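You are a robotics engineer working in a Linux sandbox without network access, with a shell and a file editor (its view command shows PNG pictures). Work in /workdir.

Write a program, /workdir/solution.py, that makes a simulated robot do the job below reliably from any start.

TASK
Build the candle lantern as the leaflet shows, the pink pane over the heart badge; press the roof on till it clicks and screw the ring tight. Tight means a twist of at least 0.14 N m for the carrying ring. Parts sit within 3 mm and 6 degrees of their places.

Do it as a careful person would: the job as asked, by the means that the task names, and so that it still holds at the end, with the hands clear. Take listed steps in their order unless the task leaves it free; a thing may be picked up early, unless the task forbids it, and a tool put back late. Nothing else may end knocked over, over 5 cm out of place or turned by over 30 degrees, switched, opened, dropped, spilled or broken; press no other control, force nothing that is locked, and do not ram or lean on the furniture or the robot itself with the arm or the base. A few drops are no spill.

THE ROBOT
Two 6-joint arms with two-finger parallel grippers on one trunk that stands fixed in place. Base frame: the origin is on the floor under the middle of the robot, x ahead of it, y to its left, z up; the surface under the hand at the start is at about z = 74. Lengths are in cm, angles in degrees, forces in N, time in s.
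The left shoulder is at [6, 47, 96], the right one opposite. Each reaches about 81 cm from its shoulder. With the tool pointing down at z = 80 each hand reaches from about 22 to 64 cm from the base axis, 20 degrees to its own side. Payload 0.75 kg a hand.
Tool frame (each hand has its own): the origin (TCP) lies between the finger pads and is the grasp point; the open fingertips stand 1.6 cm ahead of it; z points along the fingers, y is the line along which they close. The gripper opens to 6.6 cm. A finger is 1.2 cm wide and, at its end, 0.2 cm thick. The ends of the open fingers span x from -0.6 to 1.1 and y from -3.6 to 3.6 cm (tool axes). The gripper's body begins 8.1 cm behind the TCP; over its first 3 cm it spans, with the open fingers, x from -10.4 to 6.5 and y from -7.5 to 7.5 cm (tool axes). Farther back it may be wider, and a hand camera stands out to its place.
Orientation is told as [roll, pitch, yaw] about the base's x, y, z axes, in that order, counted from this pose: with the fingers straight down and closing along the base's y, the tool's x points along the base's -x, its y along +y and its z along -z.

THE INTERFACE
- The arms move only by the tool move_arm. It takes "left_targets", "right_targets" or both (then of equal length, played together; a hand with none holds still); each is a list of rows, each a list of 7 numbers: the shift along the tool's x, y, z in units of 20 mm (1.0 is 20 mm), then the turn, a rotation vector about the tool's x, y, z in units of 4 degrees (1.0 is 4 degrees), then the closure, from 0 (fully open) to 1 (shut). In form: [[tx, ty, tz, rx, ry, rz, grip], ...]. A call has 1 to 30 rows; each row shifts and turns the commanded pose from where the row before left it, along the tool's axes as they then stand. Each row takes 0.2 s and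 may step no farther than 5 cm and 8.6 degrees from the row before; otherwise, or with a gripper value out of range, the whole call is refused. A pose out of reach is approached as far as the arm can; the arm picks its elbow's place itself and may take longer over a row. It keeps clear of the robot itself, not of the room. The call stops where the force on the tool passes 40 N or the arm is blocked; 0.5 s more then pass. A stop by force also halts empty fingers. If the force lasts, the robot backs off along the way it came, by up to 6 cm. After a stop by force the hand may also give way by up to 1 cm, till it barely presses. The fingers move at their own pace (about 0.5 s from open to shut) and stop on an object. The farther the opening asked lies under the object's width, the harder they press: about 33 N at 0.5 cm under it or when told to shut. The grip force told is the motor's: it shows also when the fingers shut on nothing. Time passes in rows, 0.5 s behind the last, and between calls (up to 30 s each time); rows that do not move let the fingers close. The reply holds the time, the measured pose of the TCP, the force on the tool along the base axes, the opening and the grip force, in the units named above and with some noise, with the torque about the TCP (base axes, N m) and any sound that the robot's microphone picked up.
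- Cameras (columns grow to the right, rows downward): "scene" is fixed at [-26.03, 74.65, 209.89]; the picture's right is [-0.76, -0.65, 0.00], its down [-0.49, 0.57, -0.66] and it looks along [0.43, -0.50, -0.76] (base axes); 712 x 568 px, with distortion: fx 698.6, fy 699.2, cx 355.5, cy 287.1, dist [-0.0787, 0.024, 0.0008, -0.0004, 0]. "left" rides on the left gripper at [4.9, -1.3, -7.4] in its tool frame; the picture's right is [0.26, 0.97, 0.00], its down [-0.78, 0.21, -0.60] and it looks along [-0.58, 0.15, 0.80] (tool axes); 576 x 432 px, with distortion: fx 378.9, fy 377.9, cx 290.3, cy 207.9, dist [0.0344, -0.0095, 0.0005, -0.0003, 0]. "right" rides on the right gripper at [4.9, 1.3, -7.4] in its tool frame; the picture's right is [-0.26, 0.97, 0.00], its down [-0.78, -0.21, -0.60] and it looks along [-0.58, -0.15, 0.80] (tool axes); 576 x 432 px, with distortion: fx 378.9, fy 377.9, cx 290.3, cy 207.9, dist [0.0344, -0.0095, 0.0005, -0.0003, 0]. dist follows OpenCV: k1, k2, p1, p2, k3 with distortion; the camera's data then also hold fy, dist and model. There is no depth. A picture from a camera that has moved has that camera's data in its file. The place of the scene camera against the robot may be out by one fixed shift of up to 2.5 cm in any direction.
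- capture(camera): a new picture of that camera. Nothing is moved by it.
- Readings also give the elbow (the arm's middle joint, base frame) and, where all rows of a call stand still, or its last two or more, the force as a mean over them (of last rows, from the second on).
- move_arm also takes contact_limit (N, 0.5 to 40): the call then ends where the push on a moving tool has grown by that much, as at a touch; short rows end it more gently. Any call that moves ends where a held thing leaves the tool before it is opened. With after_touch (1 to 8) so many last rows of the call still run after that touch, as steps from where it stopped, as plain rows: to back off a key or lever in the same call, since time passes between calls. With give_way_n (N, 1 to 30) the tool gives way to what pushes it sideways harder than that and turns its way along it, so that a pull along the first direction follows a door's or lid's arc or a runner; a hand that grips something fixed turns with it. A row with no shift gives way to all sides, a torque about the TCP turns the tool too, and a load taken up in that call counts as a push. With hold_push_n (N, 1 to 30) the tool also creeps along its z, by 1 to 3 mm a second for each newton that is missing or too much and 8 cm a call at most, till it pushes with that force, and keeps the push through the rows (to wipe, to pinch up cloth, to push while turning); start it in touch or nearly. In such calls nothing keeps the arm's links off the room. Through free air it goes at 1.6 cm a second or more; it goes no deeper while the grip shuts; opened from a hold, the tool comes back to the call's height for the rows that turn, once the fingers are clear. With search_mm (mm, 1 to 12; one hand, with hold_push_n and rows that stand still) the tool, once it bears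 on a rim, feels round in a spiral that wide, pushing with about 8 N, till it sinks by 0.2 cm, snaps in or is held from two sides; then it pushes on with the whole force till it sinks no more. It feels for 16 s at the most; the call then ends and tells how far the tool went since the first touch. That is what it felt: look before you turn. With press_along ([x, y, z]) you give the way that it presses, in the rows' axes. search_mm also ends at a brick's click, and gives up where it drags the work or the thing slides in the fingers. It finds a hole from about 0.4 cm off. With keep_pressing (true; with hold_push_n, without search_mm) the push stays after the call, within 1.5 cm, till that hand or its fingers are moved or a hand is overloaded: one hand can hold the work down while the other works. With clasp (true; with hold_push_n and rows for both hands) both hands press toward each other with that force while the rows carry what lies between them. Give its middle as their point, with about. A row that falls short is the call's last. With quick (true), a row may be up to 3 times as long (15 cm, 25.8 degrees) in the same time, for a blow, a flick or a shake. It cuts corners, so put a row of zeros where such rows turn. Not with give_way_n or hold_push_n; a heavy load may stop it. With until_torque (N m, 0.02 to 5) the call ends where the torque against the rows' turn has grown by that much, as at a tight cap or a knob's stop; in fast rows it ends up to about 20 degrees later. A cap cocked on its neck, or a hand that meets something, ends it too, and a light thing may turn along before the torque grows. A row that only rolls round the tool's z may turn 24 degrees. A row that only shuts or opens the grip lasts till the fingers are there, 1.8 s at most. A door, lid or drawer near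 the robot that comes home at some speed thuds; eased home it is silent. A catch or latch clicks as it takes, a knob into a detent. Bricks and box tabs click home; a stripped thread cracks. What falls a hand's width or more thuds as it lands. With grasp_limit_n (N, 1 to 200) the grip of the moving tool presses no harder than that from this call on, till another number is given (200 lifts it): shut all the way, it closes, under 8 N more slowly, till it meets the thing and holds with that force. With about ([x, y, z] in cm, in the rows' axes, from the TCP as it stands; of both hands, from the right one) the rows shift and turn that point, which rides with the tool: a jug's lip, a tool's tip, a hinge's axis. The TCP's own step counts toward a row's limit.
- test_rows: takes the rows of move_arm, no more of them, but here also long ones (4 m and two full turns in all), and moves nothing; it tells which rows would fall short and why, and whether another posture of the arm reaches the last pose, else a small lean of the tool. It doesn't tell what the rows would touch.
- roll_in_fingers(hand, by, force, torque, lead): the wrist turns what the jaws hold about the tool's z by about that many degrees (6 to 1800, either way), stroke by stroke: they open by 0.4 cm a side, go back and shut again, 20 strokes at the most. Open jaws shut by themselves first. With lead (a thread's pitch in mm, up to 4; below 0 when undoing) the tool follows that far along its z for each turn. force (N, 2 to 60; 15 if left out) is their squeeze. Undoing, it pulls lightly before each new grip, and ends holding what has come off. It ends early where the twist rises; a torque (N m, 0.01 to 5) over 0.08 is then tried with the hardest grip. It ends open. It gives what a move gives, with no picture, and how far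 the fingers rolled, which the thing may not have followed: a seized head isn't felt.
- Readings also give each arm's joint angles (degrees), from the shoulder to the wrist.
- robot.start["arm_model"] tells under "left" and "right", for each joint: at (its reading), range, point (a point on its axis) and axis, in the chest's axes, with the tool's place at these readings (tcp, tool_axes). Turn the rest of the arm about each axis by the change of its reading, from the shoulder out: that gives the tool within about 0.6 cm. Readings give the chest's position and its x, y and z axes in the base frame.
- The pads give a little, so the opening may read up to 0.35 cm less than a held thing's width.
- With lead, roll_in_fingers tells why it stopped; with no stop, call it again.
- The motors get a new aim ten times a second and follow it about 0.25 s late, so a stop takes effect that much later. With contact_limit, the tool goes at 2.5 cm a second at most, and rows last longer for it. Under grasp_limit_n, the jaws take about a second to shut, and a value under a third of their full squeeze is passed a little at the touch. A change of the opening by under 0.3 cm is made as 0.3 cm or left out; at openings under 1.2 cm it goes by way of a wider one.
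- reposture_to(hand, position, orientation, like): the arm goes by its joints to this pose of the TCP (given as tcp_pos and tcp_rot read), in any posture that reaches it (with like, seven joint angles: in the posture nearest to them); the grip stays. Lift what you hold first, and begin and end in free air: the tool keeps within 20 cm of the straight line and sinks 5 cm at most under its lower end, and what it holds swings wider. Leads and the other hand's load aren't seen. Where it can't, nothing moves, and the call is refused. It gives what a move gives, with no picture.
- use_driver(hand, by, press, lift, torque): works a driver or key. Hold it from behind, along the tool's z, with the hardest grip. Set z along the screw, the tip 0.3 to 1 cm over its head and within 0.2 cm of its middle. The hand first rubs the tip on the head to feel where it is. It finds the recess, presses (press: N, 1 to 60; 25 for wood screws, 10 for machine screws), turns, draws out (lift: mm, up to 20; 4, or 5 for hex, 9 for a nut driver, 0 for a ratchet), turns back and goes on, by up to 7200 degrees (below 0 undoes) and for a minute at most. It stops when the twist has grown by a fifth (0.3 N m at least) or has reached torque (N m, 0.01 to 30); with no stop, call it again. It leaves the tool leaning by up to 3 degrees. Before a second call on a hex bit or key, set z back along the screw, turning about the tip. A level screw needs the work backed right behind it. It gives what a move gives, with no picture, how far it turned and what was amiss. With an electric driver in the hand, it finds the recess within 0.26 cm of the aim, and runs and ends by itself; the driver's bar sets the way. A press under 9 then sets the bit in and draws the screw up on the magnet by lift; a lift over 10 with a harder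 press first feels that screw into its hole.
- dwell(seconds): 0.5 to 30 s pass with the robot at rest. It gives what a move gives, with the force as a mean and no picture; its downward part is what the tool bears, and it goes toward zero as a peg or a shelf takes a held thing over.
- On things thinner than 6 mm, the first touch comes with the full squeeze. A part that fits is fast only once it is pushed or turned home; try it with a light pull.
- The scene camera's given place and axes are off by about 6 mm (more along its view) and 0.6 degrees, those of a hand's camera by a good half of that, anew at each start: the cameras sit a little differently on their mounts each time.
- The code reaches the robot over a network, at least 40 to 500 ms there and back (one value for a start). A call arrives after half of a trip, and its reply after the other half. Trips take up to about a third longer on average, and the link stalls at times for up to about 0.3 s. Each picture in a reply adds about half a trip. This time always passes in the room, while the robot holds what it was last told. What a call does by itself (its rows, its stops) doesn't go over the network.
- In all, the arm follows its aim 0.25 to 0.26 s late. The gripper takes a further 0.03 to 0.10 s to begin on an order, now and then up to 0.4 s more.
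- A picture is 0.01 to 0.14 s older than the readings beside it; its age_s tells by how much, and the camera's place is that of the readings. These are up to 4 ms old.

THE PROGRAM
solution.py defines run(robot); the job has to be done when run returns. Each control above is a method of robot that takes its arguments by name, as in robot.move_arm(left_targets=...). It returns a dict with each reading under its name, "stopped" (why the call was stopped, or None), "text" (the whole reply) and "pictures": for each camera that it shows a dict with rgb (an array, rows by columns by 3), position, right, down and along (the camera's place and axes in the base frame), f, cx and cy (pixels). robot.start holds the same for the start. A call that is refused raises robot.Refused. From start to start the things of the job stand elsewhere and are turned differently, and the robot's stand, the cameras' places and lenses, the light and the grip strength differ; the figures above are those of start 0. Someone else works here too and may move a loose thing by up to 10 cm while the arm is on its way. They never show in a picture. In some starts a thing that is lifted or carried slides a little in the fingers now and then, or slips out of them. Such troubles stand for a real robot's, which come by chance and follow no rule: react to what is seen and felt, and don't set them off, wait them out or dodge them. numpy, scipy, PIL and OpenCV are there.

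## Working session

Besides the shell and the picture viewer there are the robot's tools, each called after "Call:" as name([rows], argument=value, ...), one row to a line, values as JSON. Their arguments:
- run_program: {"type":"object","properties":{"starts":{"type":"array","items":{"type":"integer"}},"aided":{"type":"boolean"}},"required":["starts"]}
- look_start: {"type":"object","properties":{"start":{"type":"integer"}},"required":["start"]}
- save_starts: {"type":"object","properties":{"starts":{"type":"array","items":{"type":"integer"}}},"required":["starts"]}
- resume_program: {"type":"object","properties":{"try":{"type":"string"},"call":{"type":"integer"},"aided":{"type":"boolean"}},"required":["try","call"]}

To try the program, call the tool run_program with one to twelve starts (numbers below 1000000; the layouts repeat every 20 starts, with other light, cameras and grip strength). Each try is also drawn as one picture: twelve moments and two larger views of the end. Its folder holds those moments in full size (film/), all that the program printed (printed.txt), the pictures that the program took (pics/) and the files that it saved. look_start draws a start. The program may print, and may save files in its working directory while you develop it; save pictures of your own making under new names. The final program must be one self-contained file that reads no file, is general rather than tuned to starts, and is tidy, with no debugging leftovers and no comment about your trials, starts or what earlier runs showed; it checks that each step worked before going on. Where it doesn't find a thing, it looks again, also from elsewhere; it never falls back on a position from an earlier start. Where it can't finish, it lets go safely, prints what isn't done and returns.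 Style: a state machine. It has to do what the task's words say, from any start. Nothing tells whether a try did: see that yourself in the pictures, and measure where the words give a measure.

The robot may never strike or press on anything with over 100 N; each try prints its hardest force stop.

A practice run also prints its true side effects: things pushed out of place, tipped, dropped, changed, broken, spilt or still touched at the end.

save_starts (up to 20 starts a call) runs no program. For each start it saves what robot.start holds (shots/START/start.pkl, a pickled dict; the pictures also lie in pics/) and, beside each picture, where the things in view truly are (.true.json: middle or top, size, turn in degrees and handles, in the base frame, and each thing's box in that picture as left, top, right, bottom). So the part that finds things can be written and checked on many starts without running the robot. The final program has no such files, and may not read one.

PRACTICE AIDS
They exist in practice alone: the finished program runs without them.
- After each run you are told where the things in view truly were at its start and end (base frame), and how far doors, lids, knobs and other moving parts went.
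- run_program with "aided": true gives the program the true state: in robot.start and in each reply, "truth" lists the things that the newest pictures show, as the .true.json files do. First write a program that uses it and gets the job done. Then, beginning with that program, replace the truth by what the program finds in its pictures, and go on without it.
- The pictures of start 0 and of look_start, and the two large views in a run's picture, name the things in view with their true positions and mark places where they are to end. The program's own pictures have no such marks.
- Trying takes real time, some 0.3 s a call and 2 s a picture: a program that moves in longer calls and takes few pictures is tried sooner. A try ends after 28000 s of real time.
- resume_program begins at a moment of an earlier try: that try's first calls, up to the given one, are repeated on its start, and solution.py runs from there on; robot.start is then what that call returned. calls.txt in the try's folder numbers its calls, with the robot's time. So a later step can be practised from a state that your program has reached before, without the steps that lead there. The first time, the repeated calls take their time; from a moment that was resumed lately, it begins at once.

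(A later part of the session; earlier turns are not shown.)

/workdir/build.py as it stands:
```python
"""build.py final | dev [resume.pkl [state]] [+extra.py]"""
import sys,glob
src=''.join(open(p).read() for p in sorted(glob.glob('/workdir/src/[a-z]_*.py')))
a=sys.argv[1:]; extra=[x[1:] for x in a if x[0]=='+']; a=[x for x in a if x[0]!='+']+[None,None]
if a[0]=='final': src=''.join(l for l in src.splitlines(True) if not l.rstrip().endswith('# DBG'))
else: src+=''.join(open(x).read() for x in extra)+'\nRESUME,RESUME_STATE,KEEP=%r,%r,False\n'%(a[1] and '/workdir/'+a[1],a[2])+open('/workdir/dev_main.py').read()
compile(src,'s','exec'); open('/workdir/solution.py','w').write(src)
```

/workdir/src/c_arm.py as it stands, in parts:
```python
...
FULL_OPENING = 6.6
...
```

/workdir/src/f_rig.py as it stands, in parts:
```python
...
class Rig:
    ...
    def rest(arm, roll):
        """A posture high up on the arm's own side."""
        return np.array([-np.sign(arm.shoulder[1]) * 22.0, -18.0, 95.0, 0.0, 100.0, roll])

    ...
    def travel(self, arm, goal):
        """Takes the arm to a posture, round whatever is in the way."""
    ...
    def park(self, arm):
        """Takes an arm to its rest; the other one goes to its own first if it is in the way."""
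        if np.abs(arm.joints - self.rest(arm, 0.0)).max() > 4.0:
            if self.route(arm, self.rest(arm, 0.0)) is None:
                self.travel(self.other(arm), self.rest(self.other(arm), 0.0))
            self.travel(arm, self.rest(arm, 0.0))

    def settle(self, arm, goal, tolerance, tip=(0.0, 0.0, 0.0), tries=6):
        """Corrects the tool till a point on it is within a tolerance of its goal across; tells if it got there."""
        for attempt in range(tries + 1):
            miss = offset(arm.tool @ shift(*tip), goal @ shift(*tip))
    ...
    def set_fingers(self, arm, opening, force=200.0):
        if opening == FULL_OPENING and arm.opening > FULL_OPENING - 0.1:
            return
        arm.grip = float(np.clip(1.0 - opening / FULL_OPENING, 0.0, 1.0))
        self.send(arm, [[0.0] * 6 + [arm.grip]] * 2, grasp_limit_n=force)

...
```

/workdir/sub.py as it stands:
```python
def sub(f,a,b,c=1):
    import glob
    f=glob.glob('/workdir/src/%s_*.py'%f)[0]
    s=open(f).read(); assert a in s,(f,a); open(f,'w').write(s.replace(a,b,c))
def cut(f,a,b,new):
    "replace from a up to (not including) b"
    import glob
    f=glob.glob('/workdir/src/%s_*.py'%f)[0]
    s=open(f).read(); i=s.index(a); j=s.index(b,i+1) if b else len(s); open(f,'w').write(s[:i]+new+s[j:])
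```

View /workdir/v/a.png

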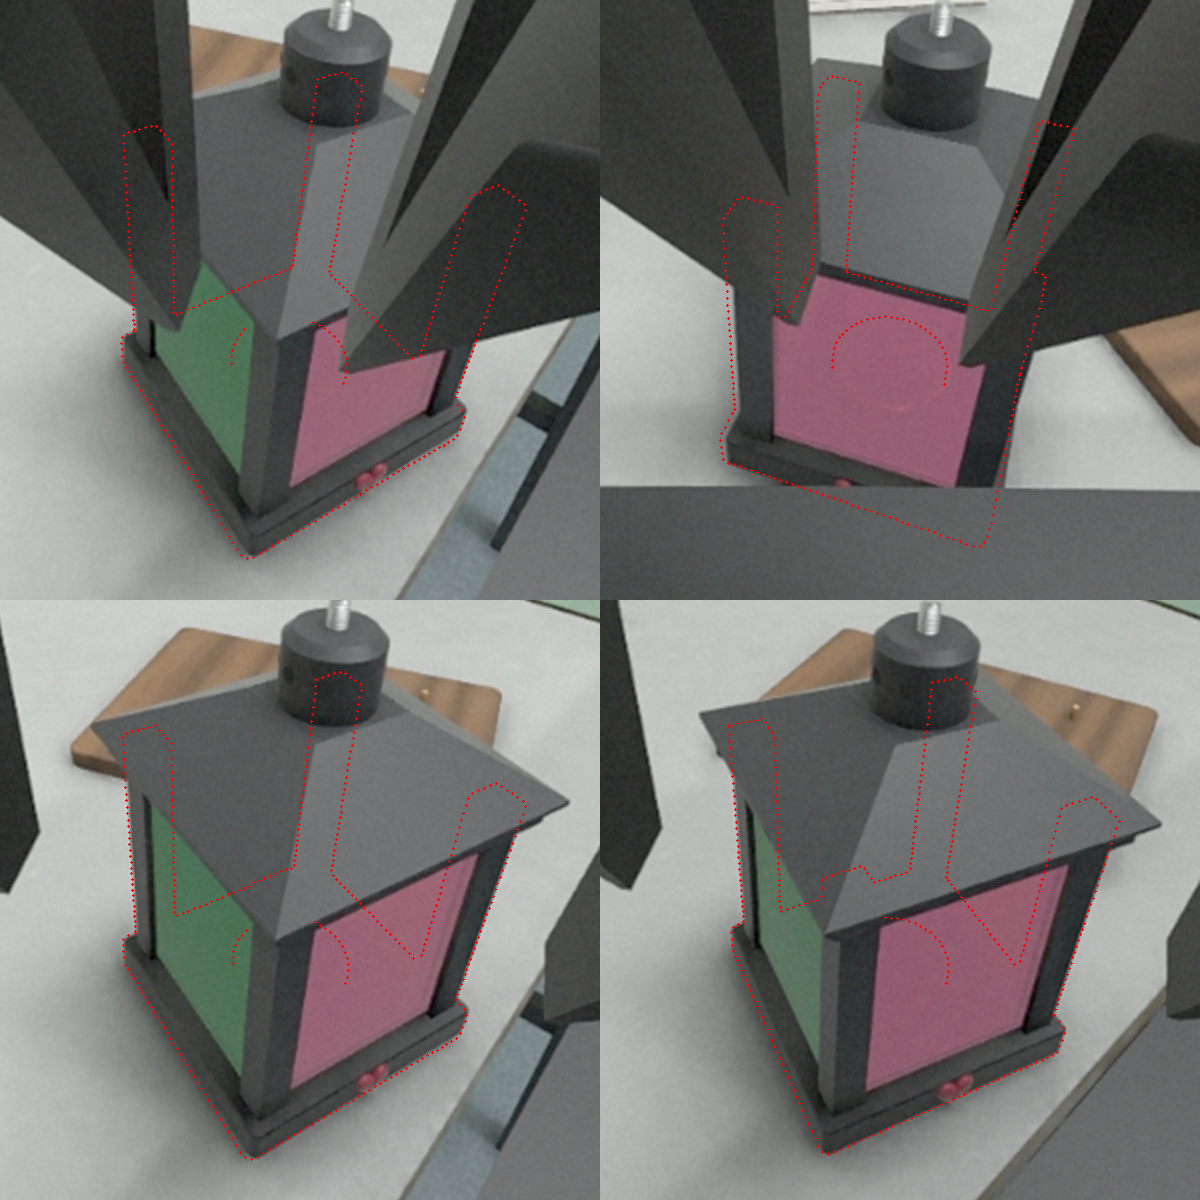

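```bash
cd /workdir; cat src/b_vision.py
```

```text
# ----------------------------------------------------------------------------------------------
# Shapes: unions of convex pieces, each with a paint
# ----------------------------------------------------------------------------------------------
def box(xs, ys, zs):
    return np.array([(x, y, z) for x in xs for y in ys for z in zs], float)


def rounded_box(half_x, half_y, radius, levels):
    """A slab with round corners; levels are (inset, height) pairs."""
    arc = np.radians([0.0, 30.0, 60.0, 90.0])
    return np.array([(sx * (half_x - radius + (radius - inset) * np.cos(a)),
                      sy * (half_y - radius + (radius - inset) * np.sin(a)), z)
                     for inset, z in levels for sx in (1, -1) for sy in (1, -1) for a in arc])


def lathe(profile, sides=36):
    """A body of revolution about z; the profile holds (radius, height) pairs."""
    angles = np.arange(sides) * 2 * np.pi / sides
    return np.array([(r * np.cos(a), r * np.sin(a), z) for r, z in profile for a in angles])


def torus(major, minor, height, pieces=20):
    """The convex pieces of a loop that stands in the x-z plane."""
    tube = np.arange(12) * np.pi / 6
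    cuts = [[((major + minor * np.cos(t)) * np.cos(a), minor * np.sin(t),
              height + (major + minor * np.cos(t)) * np.sin(a)) for t in tube]
            for a in np.arange(pieces + 1) * 2 * np.pi / pieces]
    return [np.array(a + b) for a, b in zip(cuts, cuts[1:])]


class Piece:
    def __init__(self, corners, paint):
        self.corners, self.paint = np.asarray(corners, float), paint
        self.planes = np.unique(ConvexHull(self.corners).equations.round(4) + 0.0, axis=0)
        self.middle = self.corners.mean(0)
        self.radius = np.linalg.norm(self.corners - self.middle, axis=1).max()

    def moved(self, t, paint):
        return Piece(apply(t, self.corners), paint)

    def entry(self, eye, rays):
        """How far along each unit ray from the eye the piece begins; infinite where it is missed."""
        out = np.full(len(rays), np.inf)
        to_middle = self.middle - eye
        near = (rays @ to_middle) ** 2 > to_middle @ to_middle - self.radius ** 2
        if near.any():
            slope = rays[near] @ self.planes[:, :3].T
            slope[slope == 0] = 1e-12
            cross = -(self.planes[:, :3] @ eye + self.planes[:, 3]) / slope
            enter = np.where(slope < 0, cross, 0.0).max(1)
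            leave = np.where(slope > 0, cross, np.inf).min(1)
            out[near] = np.where(enter < leave, enter, np.inf)
        return out

    def distance(self, points):
        """A lower bound of the points' distance from the piece; negative inside it."""
        return (points @ self.planes[:, :3].T + self.planes[:, 3]).max(-1)


def outline(shape, eye, spacing):
    """Points on the visible outline of a shape, their outward directions and their paints.

    The eye is given in the shape's axes and the spacing is an angle. Pieces without a paint only hide others.
    """
    points, outward, paints = [], [], []
    for piece in shape:
        if piece.paint is None:
            continue
        view = frame_from(piece.middle - eye, (0.31, 0.83, 0.47), eye)
        seen = apply(inv(view), piece.corners)
        if seen[:, 2].min() < 0.1:
            continue
        flat = seen[:, :2] / seen[:, 2:]
        order = cv2.convexHull((1e4 * flat).astype(np.float32), returnPoints=False).ravel()
        after = np.roll(order, -1)
        reach = np.concatenate([[0.0], np.cumsum(np.linalg.norm(flat[after] - flat[order], axis=1))])
        at = np.arange(spacing / 2, reach[-1], spacing)
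        edge = np.searchsorted(reach, at, side="right") - 1
        start, end = piece.corners[order[edge]], piece.corners[after[edge]]
        share = (at - reach[edge]) / (reach[edge + 1] - reach[edge])
        normal = unit(np.cross(end - start, start - eye))
        points.append(start + share[:, None] * (end - start))
        outward.append(normal * np.sign(np.sum(normal * (start - piece.middle), axis=1))[:, None])
        paints += [piece.paint] * len(at)
    if not paints:
        return np.zeros((0, 3)), np.zeros((0, 3)), np.array([], str)
    points, outward, paints = np.concatenate(points), np.concatenate(outward), np.array(paints)
    depth = np.linalg.norm(points - eye, axis=1)
    keep = np.ones(len(points), bool)
    for aside in (0.001, 0.008):
        rays = unit(unit(points - eye) + aside * outward)
        for piece in shape:
            entry = piece.entry(eye, rays)
            keep &= ~((entry < depth + 0.1) | (np.isfinite(entry) & (paints == piece.paint)))
    return points[keep], outward[keep], paints[keep]


# ----------------------------------------------------------------------------------------------
# Pictures and colours (colours are relative to the grey of the table)
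# ----------------------------------------------------------------------------------------------
def ramp(value, zero, one):
    return np.clip((value - zero) / (one - zero), 0.0, 1.0)


def likeness(paint, rgb):
    """How much each colour looks like a paint, from 0 to 1."""
    r, g, b = rgb[..., 0], rgb[..., 1], rgb[..., 2]
    top = np.maximum(np.maximum(r, g), b) + 0.03
    spread = (top - 0.03 - np.minimum(np.minimum(r, g), b)) / top
    if paint == "black":
        return ramp(top, 0.72, 0.5) * ramp(spread * top, 0.14, 0.07)
    if paint == "brass":
        return ramp((g - b) / top, 0.27, 0.42) * ramp((r - g) / top, -0.02, 0.05) * ramp(top, 0.14, 0.24)
    if paint == "yellow":
        return ramp((g - b) / top, 0.3, 0.45) * ramp((r - g) / top, 0.32, 0.24) * ramp((r - g) / top, -0.25, -0.1)
    if paint == "pink":
        return ramp((r - g) / top, 0.2, 0.35) * ramp((b - g) / top, -0.02, 0.08) * ramp(top, 0.2, 0.3)
    if paint == "green":
        return ramp((g - np.maximum(r, b)) / top, 0.08, 0.22) * ramp(top, 0.18, 0.28)
    if paint == "blue":
        return ramp((b - r) / top, 0.25, 0.45) * ramp((b - g) / top, 0.05, 0.2) * ramp(top, 0.2, 0.3)
    if paint == "red":
        return ramp((r - g) / top, 0.35, 0.5) * ramp((b - g) / top, -0.08, 0.0) * ramp(top, 0.25, 0.4)
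    if paint == "wood":
        return ramp((r - g) / top, 0.1, 0.2) * ramp((g - b) / top, 0.03, 0.09) * ramp((g - b) / top, 0.42, 0.32)
    if paint == "cream":
        return (ramp((g - b) / top, 0.04, 0.085) * ramp((g - b) / top, 0.32, 0.24)
                * ramp(np.abs(r - g - 0.03 * top) / top, 0.12, 0.07) * ramp(top, 0.35, 0.5))
    return ramp(spread, 0.13, 0.07) * ramp(top, 0.52, 0.68)


def table_grey(rgb):
    """The commonest pale colour of a picture."""
    pixels = cv2.blur(rgb, (5, 5))[::5, ::5].reshape(-1, 3) + 1.0
    tint = np.log(pixels[:, [0, 2]] / pixels[:, [1]])
    pale = (pixels.mean(1) > 90) & (np.abs(tint).max(1) < 0.25)
    if pale.sum() < 50:
        return np.full(3, 160.0)
    chosen, centre = pale, np.median(tint[pale], axis=0)
    for _ in range(5):
        away = np.abs(tint - centre).max(1)
        chosen = pale & (away <= max(0.03, np.percentile(away[pale], 10)))
        centre = tint[chosen].mean(0)
    return np.median(pixels[chosen], axis=0)


class Picture:
    """A camera picture with its lens, the camera's pose and a mask of what the hand hides."""

    def __init__(self, data, camera, grey):
        self.raw, self.camera, self.grey = data["rgb"], camera, np.asarray(grey, np.float32)
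        self.focal = np.array([data["f"], data.get("fy", data["f"])], float)
        self.centre = np.array([data["cx"], data["cy"]], float)
        self.dist = np.array(data.get("dist", np.zeros(5)), float)
        self.blind = np.ones(self.raw.shape[:2], np.uint8)
        self.blind[3:-3, 3:-3] = 0
        self.murky, self.passers = self.blind.copy(), []  # where the other hand is, and its (shape, place) pairs
        self.maps = {}

    @property
    def eye(self):
        return self.camera[:3, 3]

    def project(self, points):
        """Pixels of points; those far out of view come out far outside the picture."""
        seen = apply(inv(self.camera), points)
        depth = np.maximum(seen[..., 2], 1e-3)
        x, y = seen[..., 0] / depth, seen[..., 1] / depth
        k1, k2, p1, p2, k3 = self.dist
        r2 = np.minimum(x * x + y * y, 1.5)
        gain = 1 + r2 * (k1 + r2 * (k2 + r2 * k3))
        bent = np.stack([x * gain + 2 * p1 * x * y + p2 * (r2 + 2 * x * x),
                         y * gain + 2 * p2 * x * y + p1 * (r2 + 2 * y * y)], -1)
        bent[seen[..., 2] < 1e-3] = 50.0
        return np.clip(bent, -50.0, 50.0) * self.focal + self.centre

    def rays(self, pixels):
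        lens = np.array([[self.focal[0], 0, self.centre[0]], [0, self.focal[1], self.centre[1]], [0, 0, 1]])
        flat = cv2.undistortPoints(np.array(pixels, float).reshape(-1, 1, 2), lens, self.dist).reshape(-1, 2)
        return unit(np.column_stack([flat, np.ones(len(flat))])) @ self.camera[:3, :3].T

    def at_height(self, pixels, z):
        rays = self.rays(pixels)
        return self.eye + rays * ((z - self.eye[2]) / np.minimum(rays[:, 2], -1e-3))[:, None]

    def colours(self, pixels):
        """Interpolated colours at a two-dimensional array of pixels."""
        pixels = pixels.astype(np.float32)
        return cv2.remap(self.raw.astype(np.float32), pixels[..., 0], pixels[..., 1], cv2.INTER_LINEAR,
                         borderMode=cv2.BORDER_REPLICATE) / self.grey

    def paint_map(self, paint):
        if paint not in self.maps:
            painted = likeness(paint, cv2.GaussianBlur(self.raw.astype(np.float32), (0, 0), 1.0) / self.grey)
            self.maps[paint] = cv2.GaussianBlur(painted.astype(np.float32), (0, 0), 1.5)
        return self.maps[paint]

    def look_up(self, image, pixels):
        """The nearest values of an image; pixels outside it get those of its border."""
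        index = np.rint(pixels).astype(int)
        return image[np.clip(index[..., 1], 0, image.shape[0] - 1), np.clip(index[..., 0], 0, image.shape[1] - 1)]

    def shows(self, pixels, black=True):
        """Where the picture can be used; black things cannot be told from the other hand even before it."""
        return (self.look_up(self.blind, pixels) | self.look_up(self.murky, pixels) & black) == 0

    def cover(self, shape, place, margin):
        """The mask of a shape at a place, with a margin in pixels."""
        mask = np.zeros(self.blind.shape, np.uint8)
        for piece in shape:
            corners = apply(place, piece.corners)
            if len(corners) <= 24:
                shares = np.linspace(0.0, 0.5, 7)[:, None, None, None]
                corners = (corners[:, None] * shares + corners[None] * (1 - shares)).reshape(-1, 3)
            seen = apply(inv(self.camera), corners)
            corners = corners[np.hypot(seen[:, 0], seen[:, 1]) < 2.5 * seen[:, 2]]
            if len(corners) > 2:
                cv2.fillConvexPoly(mask, cv2.convexHull(np.rint(self.project(corners)).astype(np.int32)), 1)
        return cv2.dilate(mask, cv2.getStructuringElement(cv2.MORPH_ELLIPSE, (2 * margin + 1, 2 * margin + 1)))


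# ----------------------------------------------------------------------------------------------
# Fitting a shape's outline to the edges in pictures
# ----------------------------------------------------------------------------------------------
def hidden(points, eye, scenery):
    """Which points lie behind something of the scenery, a list of (shape, place) pairs."""
    out = np.zeros(len(points), bool)
    for shape, place in scenery:
        local, at = apply(inv(place), points), apply(inv(place), eye)
        rays, depth = unit(local - at), np.linalg.norm(local - at, axis=1)
        for piece in shape:
            out |= piece.entry(at, rays) < depth - 0.05
    return out


def match_edges(picture, shape, place, reach, scenery=()):
    """For each outline point in view: the point, the edge's normal, the edge's pixel, and if one was found."""
    eye = apply(inv(place), picture.eye)
    points, outward, paints = outline(shape, eye, (4.0 if reach > 5 else 2.5) / picture.focal[0])
    pixels = picture.project(apply(place, points))
    normals = unit(picture.project(apply(place, points + 0.01 * outward)) - pixels)
    keep = picture.shows(pixels, paints == "black") & picture.shows(pixels + 3 * normals, paints == "black")
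    for margin, things in ((0.0, scenery), (-0.2, picture.passers), (0.3, picture.passers)):
        keep[keep] = ~hidden(apply(place, (points + margin * outward)[keep]), picture.eye, things)
    points, paints, pixels, normals = points[keep], paints[keep], pixels[keep], normals[keep]
    if not len(points):
        return points, normals, pixels, np.zeros(0, bool)
    steps = np.arange(-reach - 5.0, reach + 5.25, 0.5)
    lines = pixels[:, None] + normals[:, None] * steps[:, None]
    along = normals[:, None, ::-1] * (1.0, -1.0)
    colours = sum(picture.colours(lines + side * along) for side in (-1.0, 0.0, 1.0)) / 3
    inside = np.zeros(colours.shape[:2])
    for paint in set(paints):
        inside[paints == paint] = likeness(paint, colours[paints == paint])
    total = np.cumsum(inside, axis=1)
    index = np.arange(10, len(steps) - 10)
    score = (total[:, index - 1] - total[:, index - 6] - total[:, index + 5] + total[:, index]) / 5
    score *= picture.shows(lines[:, index], (paints == "black")[:, None])
    best = np.argmax(score * np.exp(-0.5 * (steps[index] / (1.5 * reach)) ** 2), axis=1)
    rows = np.arange(len(points))
    found = score[rows, best] > 0.3
    best = index[best]
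    contrast = unit(colours[rows, best + 5] - colours[rows, best - 5])
    level = np.einsum("nkc,nc->nk", colours, contrast)
    near = best[:, None] + np.arange(-5, 6)
    slope = sum(level[rows[:, None], near + k] - level[rows[:, None], near - k] for k in (1, 2))
    peak = 1 + np.argmax(slope[:, 1:-1], axis=1)
    before, top, after = (slope[rows, peak + k] for k in (-1, 0, 1))
    fine = np.clip(0.5 * (after - before) / np.maximum(2 * top - before - after, 1e-6), -1.0, 1.0)
    return points, normals, pixels + normals * (steps[near[rows, peak]] + 0.5 * fine)[:, None], found


class Fit:
    """A pose, how well the outline there is backed by edges, and the information that they give about it."""

    def __init__(self, place, support, matched, information):
        self.place, self.support, self.matched, self.information = place, support, matched, information


def fit_shape(pictures, shape, guess, slack, reaches=(10, 6, 4, 3, 2), prior=None, scenery=()):
    """Moves a shape from a guessed pose onto its edges.

    The slack gives how far the pose may stray from the prior (by default the guess) in the shape's own axes:
    three shifts and three turns.
    """
    place, prior = guess, guess if prior is None else prior
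    axes = np.kron(np.eye(2), prior[:3, :3])
    spring = axes @ np.diag(1.0 / in_radians(slack) ** 2) @ axes.T
    information, misses, expected = np.zeros((6, 6)), np.zeros(0), 0
    for reach in reaches:
        matches = [(picture, *match_edges(picture, shape, place, reach, scenery)) for picture in pictures]
        expected = sum(len(found) for *_, found in matches)
        for scale in (reach / 2, reach / 4, reach / 5):
            slopes, misses = [], []
            for picture, points, normals, edges, found in matches:
                world, normal = apply(place, points[found]), normals[found]
                pixels = picture.project(world)
                pull = np.stack([np.sum((picture.project(world + 1e-3 * axis) - pixels) * normal, axis=1)
                                 for axis in np.eye(3)], 1) * 1e3
                slopes.append(np.column_stack([pull, np.cross(world - place[:3, 3], pull)]))
                misses.append(np.sum((edges[found] - pixels) * normal, axis=1))
            slopes, misses = np.concatenate(slopes), np.concatenate(misses)
            weighted = slopes.T / (1 + (misses / scale) ** 2) / (1.0 + scale) ** 2
            information = weighted @ slopes
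            place = nudge(place, np.linalg.solve(information + spring,
                                                 weighted @ misses + spring @ offset(place, prior)))
    matched = int(np.sum(np.abs(misses) < reaches[-1] / 2))
    return Fit(place, matched / max(expected, 1), matched, information)


def evidence(pictures, paint, points):
    """How much of a paint the pictures that show them have at some points, on average."""
    total, count = 0.0, 0.3
    for picture in pictures:
        pixels = picture.project(points)
        shown = picture.shows(pixels)
        total, count = total + picture.look_up(picture.paint_map(paint), pixels) * shown, count + shown
    return total / count


def seeds(pictures, paint, height, size, area, count):
    """The places at a height, within an area (x0, x1, y0, y1), round which most of a paint is seen."""
    grid = np.stack(np.meshgrid(np.arange(area[0], area[1], 0.4), np.arange(area[2], area[3], 0.4), [height]), -1)
    painted = evidence(pictures, paint, grid[:, :, 0]).astype(np.float32)
    amount = cv2.GaussianBlur(painted, (0, 0), size / 3 / 0.4, borderType=cv2.BORDER_CONSTANT)
    peaks = np.argwhere((amount == cv2.dilate(amount, np.ones((7, 7)))) & (amount > 0.05))
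    return [grid[row, column, 0] for row, column in sorted(peaks, key=lambda p: -amount[p[0], p[1]])[:count]]


def hunt(picture, shape, guesses, radius):
    """Slides each guessed pose over the table by up to a radius; returns (score, pose) pairs, best first."""
    results = []
    for guess in guesses:
        points, outward, paints = outline(shape, apply(inv(guess), picture.eye), 6.0 / picture.focal[0])
        if len(points) < 8:
            continue
        pixels = picture.project(apply(guess, points))
        normals = 2.5 * unit(picture.project(apply(guess, points + 0.01 * outward)) - pixels)
        span = radius * picture.focal[0] / norm(guess[:3, 3] - picture.eye)
        steps = np.linspace(-span, span, 2 * int(min(span / 2.5, 12)) + 1)
        slides = np.stack(np.meshgrid(steps, steps), -1).reshape(-1, 1, 2)
        score = np.zeros(len(slides))
        for paint in set(paints):
            at, normal, painted = pixels[paints == paint] + slides, normals[paints == paint], picture.paint_map(paint)
            step = picture.look_up(painted, at - normal) - picture.look_up(painted, at + normal)
            score += np.sum(np.maximum(step, 0.0) * picture.shows(at), axis=1)
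        middle = apply(guess, points.mean(0))
        moved = picture.at_height(picture.project(middle) + slides[np.argmax(score), 0], middle[2])[0]
        results.append((score.max() / len(points), pose(None, moved - middle) @ guess))
    return sorted(results, key=lambda result: -result[0])
```

```bash
cd /workdir; cat > e1.py <<'E'
from sub import *
sub('f','''            self.travel(arm, self.rest(arm, 0.0))

    def settle''','''            self.travel(arm, self.rest(arm, 0.0))
        if not arm.load:
            self.set_fingers(arm, FULL_OPENING)

    def settle''')
sub('f','"""Takes an arm to its rest; the other one goes to its own first if it is in the way."""','"""Takes an arm to its rest, after the other one if that is in the way, and opens an empty hand there."""')
E
python e1.py && python build.py dev
```

```text
(no output)
```

Call:
run_program(starts=[63,68,66,74,75,76,77,78,79,61,62,64])

```text
start 63: the program ran to its end; ended at 967 s after 444 calls; force stops 0; side effects: none; picture: runs/026_start63/film.png
truly, at the start (base frame, cm): lantern frame middle [50.2, 7.9, 79.9], turned 130.0 degrees; cream lantern candle middle [34.9, -9.2, 78.1], turned -16.0 degrees; pink pane middle [41.5, 30.3, 80.3], turned -59.0 degrees; yellow pane middle [33.0, 25.1, 80.3], turned -59.0 degrees; blue pane middle [45.8, 32.9, 80.3], turned -59.0 degrees; green pane middle [37.3, 27.7, 80.3], turned -59.0 degrees; lantern roof middle [50.3, -18.7, 78.3], turned 81.0 degrees; carrying ring middle [46.4, -8.7, 75.3], turned 174.0 degrees; roof board middle [39.3, -16.9, 75.0], turned -101.0 degrees; pane board middle [39.4, 29.0, 75.5], turned -59.0 degrees; lantern leaflet middle [77.2, 17.1, 87.3], turned -107.0 degrees
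truly, at the end (base frame, cm): lantern frame middle [31.8, 0.4, 79.9], turned 171.0 degrees; pink pane middle [32.5, 4.3, 80.6], turned 171.0 degrees; yellow pane middle [27.9, 0.9, 80.6], turned -99.0 degrees; blue pane middle [31.3, -3.6, 80.6], turned 172.0 degrees; lantern roof middle [31.8, 0.3, 88.3], turned 81.0 degrees; carrying ring middle [31.8, 0.3, 92.9], turned -173.0 degrees; pane board middle [39.3, 29.0, 75.5], turned -59.0 degrees; roof board middle [39.3, -16.9, 75.0], turned -101.0 degrees
The lantern is built.
calls 444 t 967

start 68: the program ran to its end; ended at 1487 s after 703 calls; force stops 0; side effects: none; picture: runs/026_start68/film.png
truly, at the start (base frame, cm): lantern frame middle [38.9, -0.8, 79.9], turned -31.0 degrees; cream lantern candle middle [28.8, -9.2, 75.9], turned -174.0 degrees; pink pane middle [43.7, 20.6, 80.3], turned -73.0 degrees; yellow pane middle [34.1, 17.7, 80.3], turned -73.0 degrees; blue pane middle [48.5, 22.0, 80.3], turned -73.0 degrees; green pane middle [38.9, 19.2, 80.3], turned -73.0 degrees; lantern roof middle [41.8, -20.7, 78.3], turned -52.0 degrees; carrying ring middle [20.1, -24.8, 75.0], turned -173.0 degrees; pane board middle [41.3, 19.9, 75.5], turned -73.0 degrees; roof board middle [32.1, -23.4, 75.0], turned -79.0 degrees; lantern leaflet middle [68.3, -3.7, 87.3], turned -98.0 degrees
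truly, at the end (base frame, cm): lantern frame middle [29.3, 0.7, 79.9], turned -18.0 degrees; pink pane middle [28.1, -3.0, 80.6], turned -18.0 degrees; green pane middle [25.6, 2.1, 80.6], turned -108.0 degrees; lantern roof middle [29.3, 0.8, 88.3], turned 72.0 degrees; carrying ring middle [29.3, 0.8, 92.9], turned -152.0 degrees; roof board middle [32.3, -23.5, 75.0], turned -78.0 degrees; pane board middle [41.3, 19.9, 75.5], turned -73.0 degrees
Setback: the yellow pane does not go into its place.
Setback: the ring is no longer where it was.
Setback: the ring does not go into its place.
The lantern is built.
calls 703 t 1487

start 66: the program ran to its end; ended at 1086 s after 487 calls; force stops 0; side effects: none; picture: runs/026_start66/film.png
truly, at the start (base frame, cm): lantern frame middle [45.8, -1.4, 79.9], turned 100.0 degrees; cream lantern candle middle [35.3, -33.4, 75.9], turned 0.0 degrees; pink pane middle [42.6, 21.6, 80.3], turned -114.0 degrees; yellow pane middle [33.5, 25.7, 80.3], turned -114.0 degrees; blue pane middle [47.1, 19.5, 80.3], turned -114.0 degrees; green pane middle [38.0, 23.6, 80.3], turned -114.0 degrees; lantern roof middle [53.6, -26.8, 78.0], turned 148.0 degrees; carrying ring middle [42.5, -15.1, 75.9], turned 31.0 degrees; pane board middle [40.3, 22.6, 75.5], turned -114.0 degrees; roof board middle [43.7, -19.5, 75.0], turned -89.0 degrees; lantern leaflet middle [77.8, 10.6, 87.3], turned -87.0 degrees
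truly, at the end (base frame, cm): lantern frame middle [32.9, -1.3, 79.9], turned 79.0 degrees; yellow pane middle [33.6, 2.6, 80.6], turned -11.0 degrees; blue pane middle [28.9, -0.5, 80.6], turned -101.0 degrees; green pane middle [32.1, -5.2, 80.6], turned -11.0 degrees; lantern roof middle [32.8, -1.3, 88.3], turned 169.0 degrees; carrying ring middle [32.8, -1.3, 92.9], turned -176.0 degrees; pane board middle [40.2, 22.6, 75.5], turned -114.0 degrees; roof board middle [43.7, -19.5, 75.0], turned -89.0 degrees
The lantern is built.
calls 487 t 1086

start 74: the program ran to its end; ended at 1315 s after 568 calls; force stops 0; side effects: none; picture: runs/026_start74/film.png
truly, at the start (base frame, cm): lantern frame middle [45.4, 2.6, 79.9], turned 31.0 degrees; cream lantern candle middle [47.3, -8.6, 75.9], turned 177.0 degrees; pink pane middle [46.9, 23.4, 80.3], turned -116.0 degrees; yellow pane middle [37.9, 27.9, 80.3], turned -116.0 degrees; blue pane middle [51.4, 21.2, 80.3], turned -116.0 degrees; green pane middle [42.4, 25.6, 80.3], turned -116.0 degrees; lantern roof middle [45.6, -27.5, 78.2], turned 173.0 degrees; carrying ring middle [52.1, -18.5, 74.7], turned -124.0 degrees; roof board middle [38.1, -22.2, 75.0], turned -96.0 degrees; pane board middle [44.7, 24.5, 75.5], turned -116.0 degrees; lantern leaflet middle [69.4, 4.7, 87.3], turned -92.0 degrees
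truly, at the end (base frame, cm): lantern frame middle [28.7, -1.5, 79.9], turned 60.0 degrees; pink pane middle [32.1, -3.5, 80.6], turned -120.0 degrees; yellow pane middle [30.6, 1.9, 80.6], turned 150.0 degrees; blue pane middle [25.2, 0.5, 80.6], turned 60.0 degrees; green pane middle [26.6, -5.0, 80.6], turned -30.0 degrees; lantern roof middle [28.6, -1.5, 88.3], turned 150.0 degrees; carrying ring middle [28.6, -1.5, 92.9], turned -164.0 degrees; roof board middle [38.1, -22.2, 75.0], turned -96.0 degrees; pane board middle [44.7, 24.5, 75.5], turned -116.0 degrees
Setback: the frame is no longer where it was.
The lantern is built.
calls 568 t 1315

start 75: the program ran to its end; ended at 1120 s after 503 calls; force stops 0; side effects: none; picture: runs/026_start75/film.png
truly, at the start (base frame, cm): lantern frame middle [46.7, -0.4, 79.9], turned 132.0 degrees; pink pane middle [45.8, 21.9, 80.3], turned -55.0 degrees; yellow pane middle [37.5, 16.2, 80.3], turned -55.0 degrees; blue pane middle [49.9, 24.7, 80.3], turned -55.0 degrees; green pane middle [41.6, 19.1, 80.3], turned -55.0 degrees; lantern roof middle [43.2, -23.5, 78.3], turned -46.0 degrees; carrying ring middle [27.3, -18.8, 75.3], turned -12.0 degrees; pane board middle [43.7, 20.5, 75.5], turned -55.0 degrees; roof board middle [37.5, -27.0, 75.0], turned -80.0 degrees
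truly, at the end (base frame, cm): lantern frame middle [29.4, -1.6, 79.9], turned 144.0 degrees; pink pane middle [31.6, 1.5, 80.6], turned -35.0 degrees; yellow pane middle [26.1, 0.6, 80.6], turned -126.0 degrees; blue pane middle [27.0, -5.0, 80.6], turned -36.0 degrees; green pane middle [32.6, -4.1, 80.6], turned 54.0 degrees; lantern roof middle [29.3, -1.7, 88.3], turned 55.0 degrees; carrying ring middle [29.3, -1.7, 92.9], turned -128.0 degrees; roof board middle [37.5, -27.0, 75.0], turned -80.0 degrees; pane board middle [43.4, 20.7, 75.5], turned -55.0 degrees
Setback: the right arm was stopped: stopped in row 7 (right hand): the held thing left the tool; the commanded pose is now the measured one.
Setback: the ring is no longer where it was.
The lantern is built.
calls 503 t 1120

start 76: the program ran to its end; ended at 1276 s after 533 calls; force stops 0; side effects: none; picture: runs/026_start76/film.png
truly, at the start (base frame, cm): lantern frame middle [45.4, 2.9, 79.9], turned 161.0 degrees; cream lantern candle middle [40.9, -9.4, 75.9], turned -24.0 degrees; pink pane middle [47.2, 24.7, 80.3], turned -57.0 degrees; yellow pane middle [38.8, 19.3, 80.3], turned -57.0 degrees; blue pane middle [51.4, 27.3, 80.3], turned -57.0 degrees; green pane middle [43.0, 22.0, 80.3], turned -57.0 degrees; lantern roof middle [50.0, -29.2, 78.3], turned 111.0 degrees; carrying ring middle [31.7, -31.7, 74.7], turned 53.0 degrees; pane board middle [45.1, 23.3, 75.5], turned -57.0 degrees; roof board middle [42.4, -24.7, 75.0], turned -111.0 degrees
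truly, at the end (base frame, cm): lantern frame middle [32.9, -1.0, 79.9], turned 162.0 degrees; yellow pane middle [29.0, 0.1, 80.6], turned 72.0 degrees; blue pane middle [31.6, -5.0, 80.6], turned -18.0 degrees; lantern roof middle [32.8, -1.1, 88.3], turned -108.0 degrees; carrying ring middle [32.8, -1.1, 92.9], turned 73.0 degrees; roof board middle [42.4, -24.7, 75.0], turned -111.0 degrees; pane board middle [44.9, 23.4, 75.5], turned -57.0 degrees
Setback: the frame is no longer where it was.
The lantern is built.
calls 533 t 1276

start 77: the program ran to its end; ended at 1314 s after 494 calls; force stops 0; side effects: none; picture: runs/026_start77/film.png
truly, at the start (base frame, cm): lantern frame middle [38.5, 0.9, 79.9], turned -110.0 degrees; cream lantern candle middle [36.1, -16.5, 78.1], turned -107.0 degrees; pink pane middle [37.8, 24.0, 80.3], turned -66.0 degrees; yellow pane middle [28.7, 20.0, 80.3], turned -66.0 degrees; blue pane middle [42.4, 26.0, 80.3], turned -66.0 degrees; green pane middle [33.2, 22.0, 80.3], turned -66.0 degrees; lantern roof middle [47.7, -29.7, 78.3], turned -64.0 degrees; carrying ring middle [46.9, -13.8, 75.3], turned 122.0 degrees; roof board middle [41.3, -21.9, 75.0], turned -107.0 degrees; pane board middle [35.5, 23.0, 75.5], turned -66.0 degrees; lantern leaflet middle [71.0, 9.0, 87.3], turned -93.0 degrees
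truly, at the end (base frame, cm): lantern frame middle [29.2, -1.2, 79.9], turned -120.0 degrees; pink pane middle [25.8, 0.8, 80.6], turned 61.0 degrees; yellow pane middle [27.3, -4.7, 80.6], turned 150.0 degrees; blue pane middle [32.7, -3.2, 80.6], turned 61.0 degrees; green pane middle [31.3, 2.2, 80.6], turned 150.0 degrees; lantern roof middle [29.2, -1.2, 88.3], turned 150.0 degrees; carrying ring middle [29.2, -1.2, 92.9], turned -150.0 degrees; pane board middle [35.5, 23.1, 75.5], turned -67.0 degrees; roof board middle [41.3, -21.9, 75.0], turned -107.0 degrees
The lantern is built.
calls 494 t 1313

start 78: the program ran to its end; ended at 1255 s after 575 calls; force stops 0; side effects: none; picture: runs/026_start78/film.png
truly, at the start (base frame, cm): lantern frame middle [42.9, -11.3, 79.9], turned 14.0 degrees; cream lantern candle middle [31.2, -20.8, 75.9], turned 10.0 degrees; pink pane middle [38.4, 5.7, 80.3], turned -82.0 degrees; yellow pane middle [28.5, 4.4, 80.3], turned -82.0 degrees; blue pane middle [43.4, 6.4, 80.3], turned -82.0 degrees; green pane middle [33.5, 5.0, 80.3], turned -82.0 degrees; lantern roof middle [38.7, -34.2, 78.5], turned 158.0 degrees; carrying ring middle [54.1, -32.2, 74.7], turned -14.0 degrees; pane board middle [36.0, 5.4, 75.5], turned -82.0 degrees; roof board middle [40.7, -32.0, 75.0], turned -88.0 degrees; lantern leaflet middle [71.4, 1.3, 87.3], turned -72.0 degrees
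truly, at the end (base frame, cm): lantern frame middle [28.8, -11.3, 79.9], turned -10.0 degrees; pink pane middle [28.1, -15.1, 80.6], turned 170.0 degrees; yellow pane middle [32.8, -11.9, 80.6], turned -100.0 degrees; green pane middle [24.9, -10.5, 80.6], turned -100.0 degrees; lantern roof middle [28.8, -11.2, 88.3], turned 80.0 degrees; carrying ring middle [28.8, -11.2, 92.9], turned -175.0 degrees; roof board middle [40.7, -32.0, 75.0], turned -88.0 degrees
Setback: the yellow pane is no longer where it was.
Setback: the yellow pane is no longer where it was.
The lantern is built.
calls 575 t 1255

start 79: the program ran to its end; ended at 968 s after 429 calls; force stops 0; side effects: none; picture: runs/026_start79/film.png
truly, at the start (base frame, cm): lantern frame middle [40.9, -2.3, 79.9], turned 24.0 degrees; cream lantern candle middle [26.3, -25.2, 78.1], turned -111.0 degrees; pink pane middle [36.9, 20.9, 80.3], turned -79.0 degrees; yellow pane middle [27.1, 19.0, 80.3], turned -79.0 degrees; blue pane middle [41.9, 21.8, 80.3], turned -79.0 degrees; green pane middle [32.0, 20.0, 80.3], turned -79.0 degrees; lantern roof middle [37.9, -30.2, 78.3], turned -38.0 degrees; carrying ring middle [24.3, -16.4, 74.7], turned 161.0 degrees; roof board middle [35.7, -27.5, 75.0], turned -89.0 degrees; pane board middle [34.5, 20.4, 75.5], turned -79.0 degrees; lantern leaflet middle [68.2, 3.6, 87.3], turned -104.0 degrees
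truly, at the end (base frame, cm): lantern frame middle [29.5, -2.5, 79.9], turned 66.0 degrees; pink pane middle [33.1, -4.0, 80.6], turned 66.0 degrees; yellow pane middle [31.1, 1.2, 80.6], turned -24.0 degrees; blue pane middle [25.8, -0.8, 80.6], turned 67.0 degrees; green pane middle [27.8, -6.1, 80.6], turned 156.0 degrees; lantern roof middle [29.4, -2.4, 88.3], turned 66.0 degrees; carrying ring middle [29.4, -2.4, 92.9], turned -159.0 degrees; roof board middle [35.7, -27.5, 75.0], turned -89.0 degrees; pane board middle [34.3, 20.5, 75.5], turned -79.0 degrees
The lantern is built.
calls 429 t 968

start 61: the program ran to its end; ended at 1224 s after 500 calls; force stops 0; side effects: none; picture: runs/026_start61/film.png
truly, at the start (base frame, cm): lantern frame middle [48.7, -4.4, 79.9], turned 151.0 degrees; cream lantern candle middle [37.6, -21.7, 78.1], turned 81.0 degrees; pink pane middle [50.3, 23.9, 80.3], turned -77.0 degrees; yellow pane middle [40.5, 21.7, 80.3], turned -77.0 degrees; blue pane middle [55.1, 25.1, 80.3], turned -77.0 degrees; green pane middle [45.4, 22.8, 80.3], turned -77.0 degrees; lantern roof middle [51.9, -28.6, 78.3], turned -128.0 degrees; carrying ring middle [35.2, -32.5, 75.0], turned -126.0 degrees; pane board middle [47.8, 23.4, 75.5], turned -77.0 degrees; roof board middle [44.6, -24.1, 75.0], turned -102.0 degrees
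truly, at the end (base frame, cm): lantern frame middle [32.1, -2.0, 79.9], turned 153.0 degrees; yellow pane middle [28.5, -0.3, 80.6], turned 63.0 degrees; blue pane middle [30.2, -5.6, 80.6], turned -27.0 degrees; green pane middle [35.6, -3.9, 80.6], turned -117.0 degrees; lantern roof middle [32.0, -2.1, 88.3], turned -117.0 degrees; carrying ring middle [32.0, -2.1, 92.9], turned -176.0 degrees; roof board middle [44.6, -24.1, 75.0], turned -102.0 degrees; pane board middle [47.6, 23.5, 75.5], turned -77.0 degrees
The lantern is built.
calls 500 t 1224

start 62: the program ran to its end; ended at 1164 s after 480 calls; force stops 0; side effects: none; picture: runs/026_start62/film.png
truly, at the start (base frame, cm): lantern frame middle [31.9, -0.7, 79.9], turned 95.0 degrees; cream lantern candle middle [43.6, -14.6, 75.9], turned -162.0 degrees; pink pane middle [38.8, 15.9, 80.3], turned -104.0 degrees; yellow pane middle [29.1, 18.3, 80.3], turned -104.0 degrees; blue pane middle [43.6, 14.6, 80.3], turned -104.0 degrees; green pane middle [33.9, 17.1, 80.3], turned -104.0 degrees; lantern roof middle [46.1, -39.0, 78.1], turned -122.0 degrees; carrying ring middle [29.2, -28.5, 75.9], turned -82.0 degrees; pane board middle [36.4, 16.5, 75.5], turned -104.0 degrees; roof board middle [38.6, -30.7, 75.0], turned -73.0 degrees; lantern leaflet middle [67.1, -13.7, 87.3], turned -96.0 degrees
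truly, at the end (base frame, cm): lantern frame middle [28.6, -1.6, 79.9], turned 74.0 degrees; blue pane middle [24.7, -0.5, 80.6], turned 74.0 degrees; lantern roof middle [28.5, -1.6, 88.3], turned -106.0 degrees; carrying ring middle [28.5, -1.6, 92.9], turned -151.0 degrees; roof board middle [38.6, -30.7, 75.0], turned -73.0 degrees; pane board middle [36.4, 16.5, 75.5], turned -104.0 degrees
The lantern is built.
calls 480 t 1164

start 64: the program ran to its end; ended at 1143 s after 514 calls; force stops 0; side effects: none; picture: runs/026_start64/film.png
truly, at the start (base frame, cm): lantern frame middle [46.5, 1.0, 79.9], turned 162.0 degrees; cream lantern candle middle [30.2, -17.0, 78.1], turned 145.0 degrees; pink pane middle [51.4, 19.0, 80.3], turned -93.0 degrees; yellow pane middle [41.5, 19.5, 80.3], turned -93.0 degrees; blue pane middle [56.4, 18.7, 80.3], turned -93.0 degrees; green pane middle [46.5, 19.2, 80.3], turned -93.0 degrees; lantern roof middle [49.2, -13.4, 77.9], turned -3.0 degrees; carrying ring middle [32.3, -34.0, 75.0], turned -114.0 degrees; roof board middle [39.8, -23.2, 75.0], turned -84.0 degrees; pane board middle [48.9, 19.1, 75.5], turned -93.0 degrees; lantern leaflet middle [75.5, -5.3, 87.3], turned -96.0 degrees
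truly, at the end (base frame, cm): lantern frame middle [33.2, -1.7, 79.9], turned 161.0 degrees; pink pane middle [34.5, 2.0, 80.6], turned -19.0 degrees; yellow pane middle [29.4, -0.6, 80.6], turned -109.0 degrees; blue pane middle [31.9, -5.6, 80.6], turned -19.0 degrees; lantern roof middle [33.2, -1.8, 88.3], turned -19.0 degrees; carrying ring middle [33.2, -1.8, 92.9], turned 73.0 degrees; roof board middle [39.8, -23.1, 75.0], turned -85.0 degrees
Setback: the right arm was stopped: stopped in row 6 (right hand): the held thing left the tool; the commanded pose is now the measured one.
Setback: the fingers missed the ring.
Setback: the right arm was stopped: right hand out of reach, approached as far as the arm can.
The lantern is built.
calls 514 t 1143
```

```bash
cd /workdir; for r in runs/026_*; do echo == $r; grep -E "SETBACK|SITS|view failed|no base" $r/dbg.txt | cut -c1-110 | tr '\n' ';'; echo; grep -E "INSERTED" $r/dbg.txt | awk '{$1="";$2="";$3=""; printf "%s;", $0}' | sed 's/ pane//g; s/  */ /g'; echo; grep -E " sits " $r/dbg.txt | awk '{$1="";$2="";$3=""; printf "%s;", $0}' | sed 's/ pane//g; s/  */ /g; s/ left//g; s/ right//g; s/-0\.0/0/g; s/0\.0\([] ]\)/0\1/g'; echo; echo -n "push "; grep " push " $r/dbg.txt | tail -1 | awk '{printf "%s ", $4}'; echo -n "screwed "; grep " stroke " $r/dbg.txt | tail -1 | awk '{printf "%s+%s ", $NF, $4}';  grep tighten $r/dbg.txt | awk '{printf "%s ", $4}'; echo; done
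```

```text
== runs/026_start61

 candle 0 [0 0]; pink 0 [0 0]; yellow 2 [-1.1 -1.3]; blue 0 [1.1 0]; green 0 [0 0]; roof 0 [0 0]; ring 0 [0 0];
 candle [0 0 0] 0.21; pink [0 0 0] 0.11; yellow [0 0 0] 0.11; blue [0 0 0] 0.06; green [0 0 0] 0.09; ring [0 0 0] 0.23; ring [0 0 0] 0.19;
push 30.00 screwed 1435.98+30.04 0.31 0.53 
== runs/026_start62

 candle 0 [0 0]; pink 0 [0 0]; yellow 0 [0 0]; blue 1 [0 0]; green 0 [-1.1 0]; roof 0 [0 0]; ring 0 [0 0];
 candle [0 0 0] 0.22; pink [0 0 0] 0.27; yellow [0 0 0] 0.25; blue [0 0 0] 0.35; green [0 0 0] 0.08; ring [0 0 0] 0.15; ring [0 0 -0.1] 0.27;
push 34.00 screwed 1256.31+179.38 0.33 0.32 0.33 0.30 0.33 0.33 0.29 0.33 0.29 0.39 0.65 
== runs/026_start63

 candle 0 [0 0]; pink 0 [0 0]; yellow 0 [0 0]; blue 0 [0 0]; green 0 [1.1 0]; roof 0 [0 0]; ring 0 [0 0];
 candle [0 0 0] 0.31; pink [0 0 -0.1] 0.14; yellow [0 0 0] 0.19; blue [0 0 0] 0.07; green [0 0 -0.1] 0.11; ring [0 0 0] 0.24; ring [0 0 0] 0.21;
push 30.00 screwed 1434.93+22.70 0.33 0.55 
== runs/026_start64
317 675s SETBACK the right arm was stopped: stopped in row 6 (right hand): the held thing left the tool; the c;351 759s SETBACK the fingers missed the ring;402 872s gauge no base;404 875s SETBACK the right arm was stopped: right hand out of reach, approached as far as the arm can;
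 candle 0 [0 0]; pink 0 [0 0]; yellow 0 [1.1 0]; blue 0 [0 0]; green 0 [0 0]; roof 0 [0 0]; ring 0 [0 0];
 candle [0 0 0] 0.15; pink [0 0 -0.1] 0.14; yellow [0 0 0] 0.09; blue [0 0 0] 0.09; green [0 0 0] 0.33; ring [0 0 0.1] 0.58; ring [0 0 0] 0.25;
push 26.00 screwed 1435.38+22.21 0.29 0.44 
== runs/026_start66
57 160s view failed;
 candle 0 [0 0]; pink 0 [-1.1 0]; yellow 0 [0 0]; blue 0 [0 0]; green 1 [0 0]; roof 0 [0 0]; ring 0 [0 0];
 candle [0 0 0] 0.29; pink [0 0 0] 0.11; yellow [0 0 -0.1] 0.14; blue [0 0 0] 0.14; green [0 0 0] 0.06; ring [0 0 0] 0.22; ring [0 0 0] 0.19;
push 30.00 screwed 1436.35+23.29 0.30 0.55 
== runs/026_start68
284 588s SETBACK the yellow pane does not go into its place;473 982s SETBACK the ring is no longer where it was;585 1194s SETBACK the ring does not go into its place;
 candle 0 [0 0]; pink 0 [0 0]; yellow 1 [0 0]; blue 0 [0 0]; green 0 [1.1 0]; roof 0 [0 0]; ring 0 [0 0];
 candle [0 0 0] 0.16; pink [0 0 0] 0.08; yellow [0 0 0] 0.16; blue [0 -0.1 0] 0.39; green [0 0 0] 0.16; ring [0 0 0] 0.02; ring [0 0 0] 0.16;
push 30.00 screwed 1435.09+20.35 0.55 
== runs/026_start74
41 119s SETBACK the frame is no longer where it was;
 candle 0 [0 0]; pink 0 [0 0]; yellow 0 [0 0]; blue 0 [0 0]; green 1 [0 0]; roof 1 [0 0]; ring 0 [0 0];
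 candle [0 0 0] 0.07; pink [0 0 0] 0.07; yellow [0 0 0] 0.22; blue [0 0 0] 0.21; green [0 0 0] 0.09; ring [0 0 0] 0.06; ring [0 0 -0.1] 0.25;
push 30.00 screwed 1434.71+25.11 0.29 0.41 0.56 
== runs/026_start75
106 259s SETBACK the right arm was stopped: stopped in row 7 (right hand): the held thing left the tool; the c;362 782s SETBACK the ring is no longer where it was;
 candle 0 [0 0]; pink 0 [0 0]; yellow 0 [0 0]; blue 0 [1.1 0]; green 0 [0 0]; roof 0 [0 0]; ring 0 [0 0];
 candle [0 0 0] 0.14; pink [-0.1 -0.1 0] 0.32; yellow [0 0 0.1] 0.20; blue [0 0 0] 0.08; green [0 0 0] 0.08; ring [0 0 0] 0.17; ring [0 0 0] 0.45;
push 30.00 screwed 1412.42+28.54 0.21 0.37 0.58 
== runs/026_start76
42 122s SETBACK the frame is no longer where it was;
 candle 0 [0 0]; pink 0 [-1.1 0]; yellow 0 [0 0]; blue 0 [0 0]; green 0 [0 0]; roof 0 [0 0]; ring 0 [1.1 0];
 candle [0 0 0] 0.19; pink [0 0 -0.1] 0.15; yellow [0 0 0] 0.10; blue [0 0 0] 0.02; green [0 0 0] 0.06; ring [0 0 0] 0.40; ring [0 0 0] 0.16;
push 34.00 screwed 1435.11+25.26 0.08 0.35 0.61 
== runs/026_start77

 candle 0 [0 0]; pink 0 [0 0]; yellow 0 [1.1 0]; blue 2 [1.1 1.3]; green 0 [0 0]; roof 0 [0 0]; ring 0 [0 0];
 candle [0 0 0] 0.21; pink [0 0 0] 0.06; yellow [0 0 0] 0.14; blue [0 0 0] 0.30; green [0 0 0] 0.18; ring [0 0 0] 0.33; ring [0 0 0] 0.43;
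push 30.00 screwed 1254.81+179.05 0.22 0.26 0.31 0.31 0.28 0.35 0.32 0.31 0.33 0.35 0.30 0.34 0.37 0.60 
== runs/026_start78
205 459s SETBACK the yellow pane is no longer where it was;228 516s SETBACK the yellow pane is no longer where it was;
 candle 0 [0 0]; pink 0 [0 0]; yellow 2 [1.1 1.3]; blue 0 [0 0]; green 0 [0 0]; roof 0 [0 0]; ring 0 [0 0];
 candle [0 0 0] 0.40; pink [0 0 -0.1] 0.23; yellow [0 0 0] 0.18; blue [0 0 0] 0.15; green [0 0 0] 0.12; ring [0 0 0] 0.36; ring [0 0.1 -0.1] 0.50;
push 34.00 screwed 1436.30+26.92 0.32 0.53 
== runs/026_start79

 candle 0 [0 0]; pink 0 [0 0]; yellow 0 [0 0]; blue 0 [0 0]; green 0 [0 0]; roof 0 [0 0]; ring 0 [0 0];
 candle [0 0.1 0] 0.28; pink [0 0 0] 0.08; yellow [0 -0.1 0] 0.48; blue [0 0 0] 0.20; green [0 0 0] 0.21; ring [0 0 0] 0.40; ring [0 0 0] 0.34;
push 30.00 screwed 1256.09+171.65 0.03 0.18 0.29 0.25 0.27 0.28 0.31 0.32 0.33 0.30 0.30 0.36 0.32 0.32 
```

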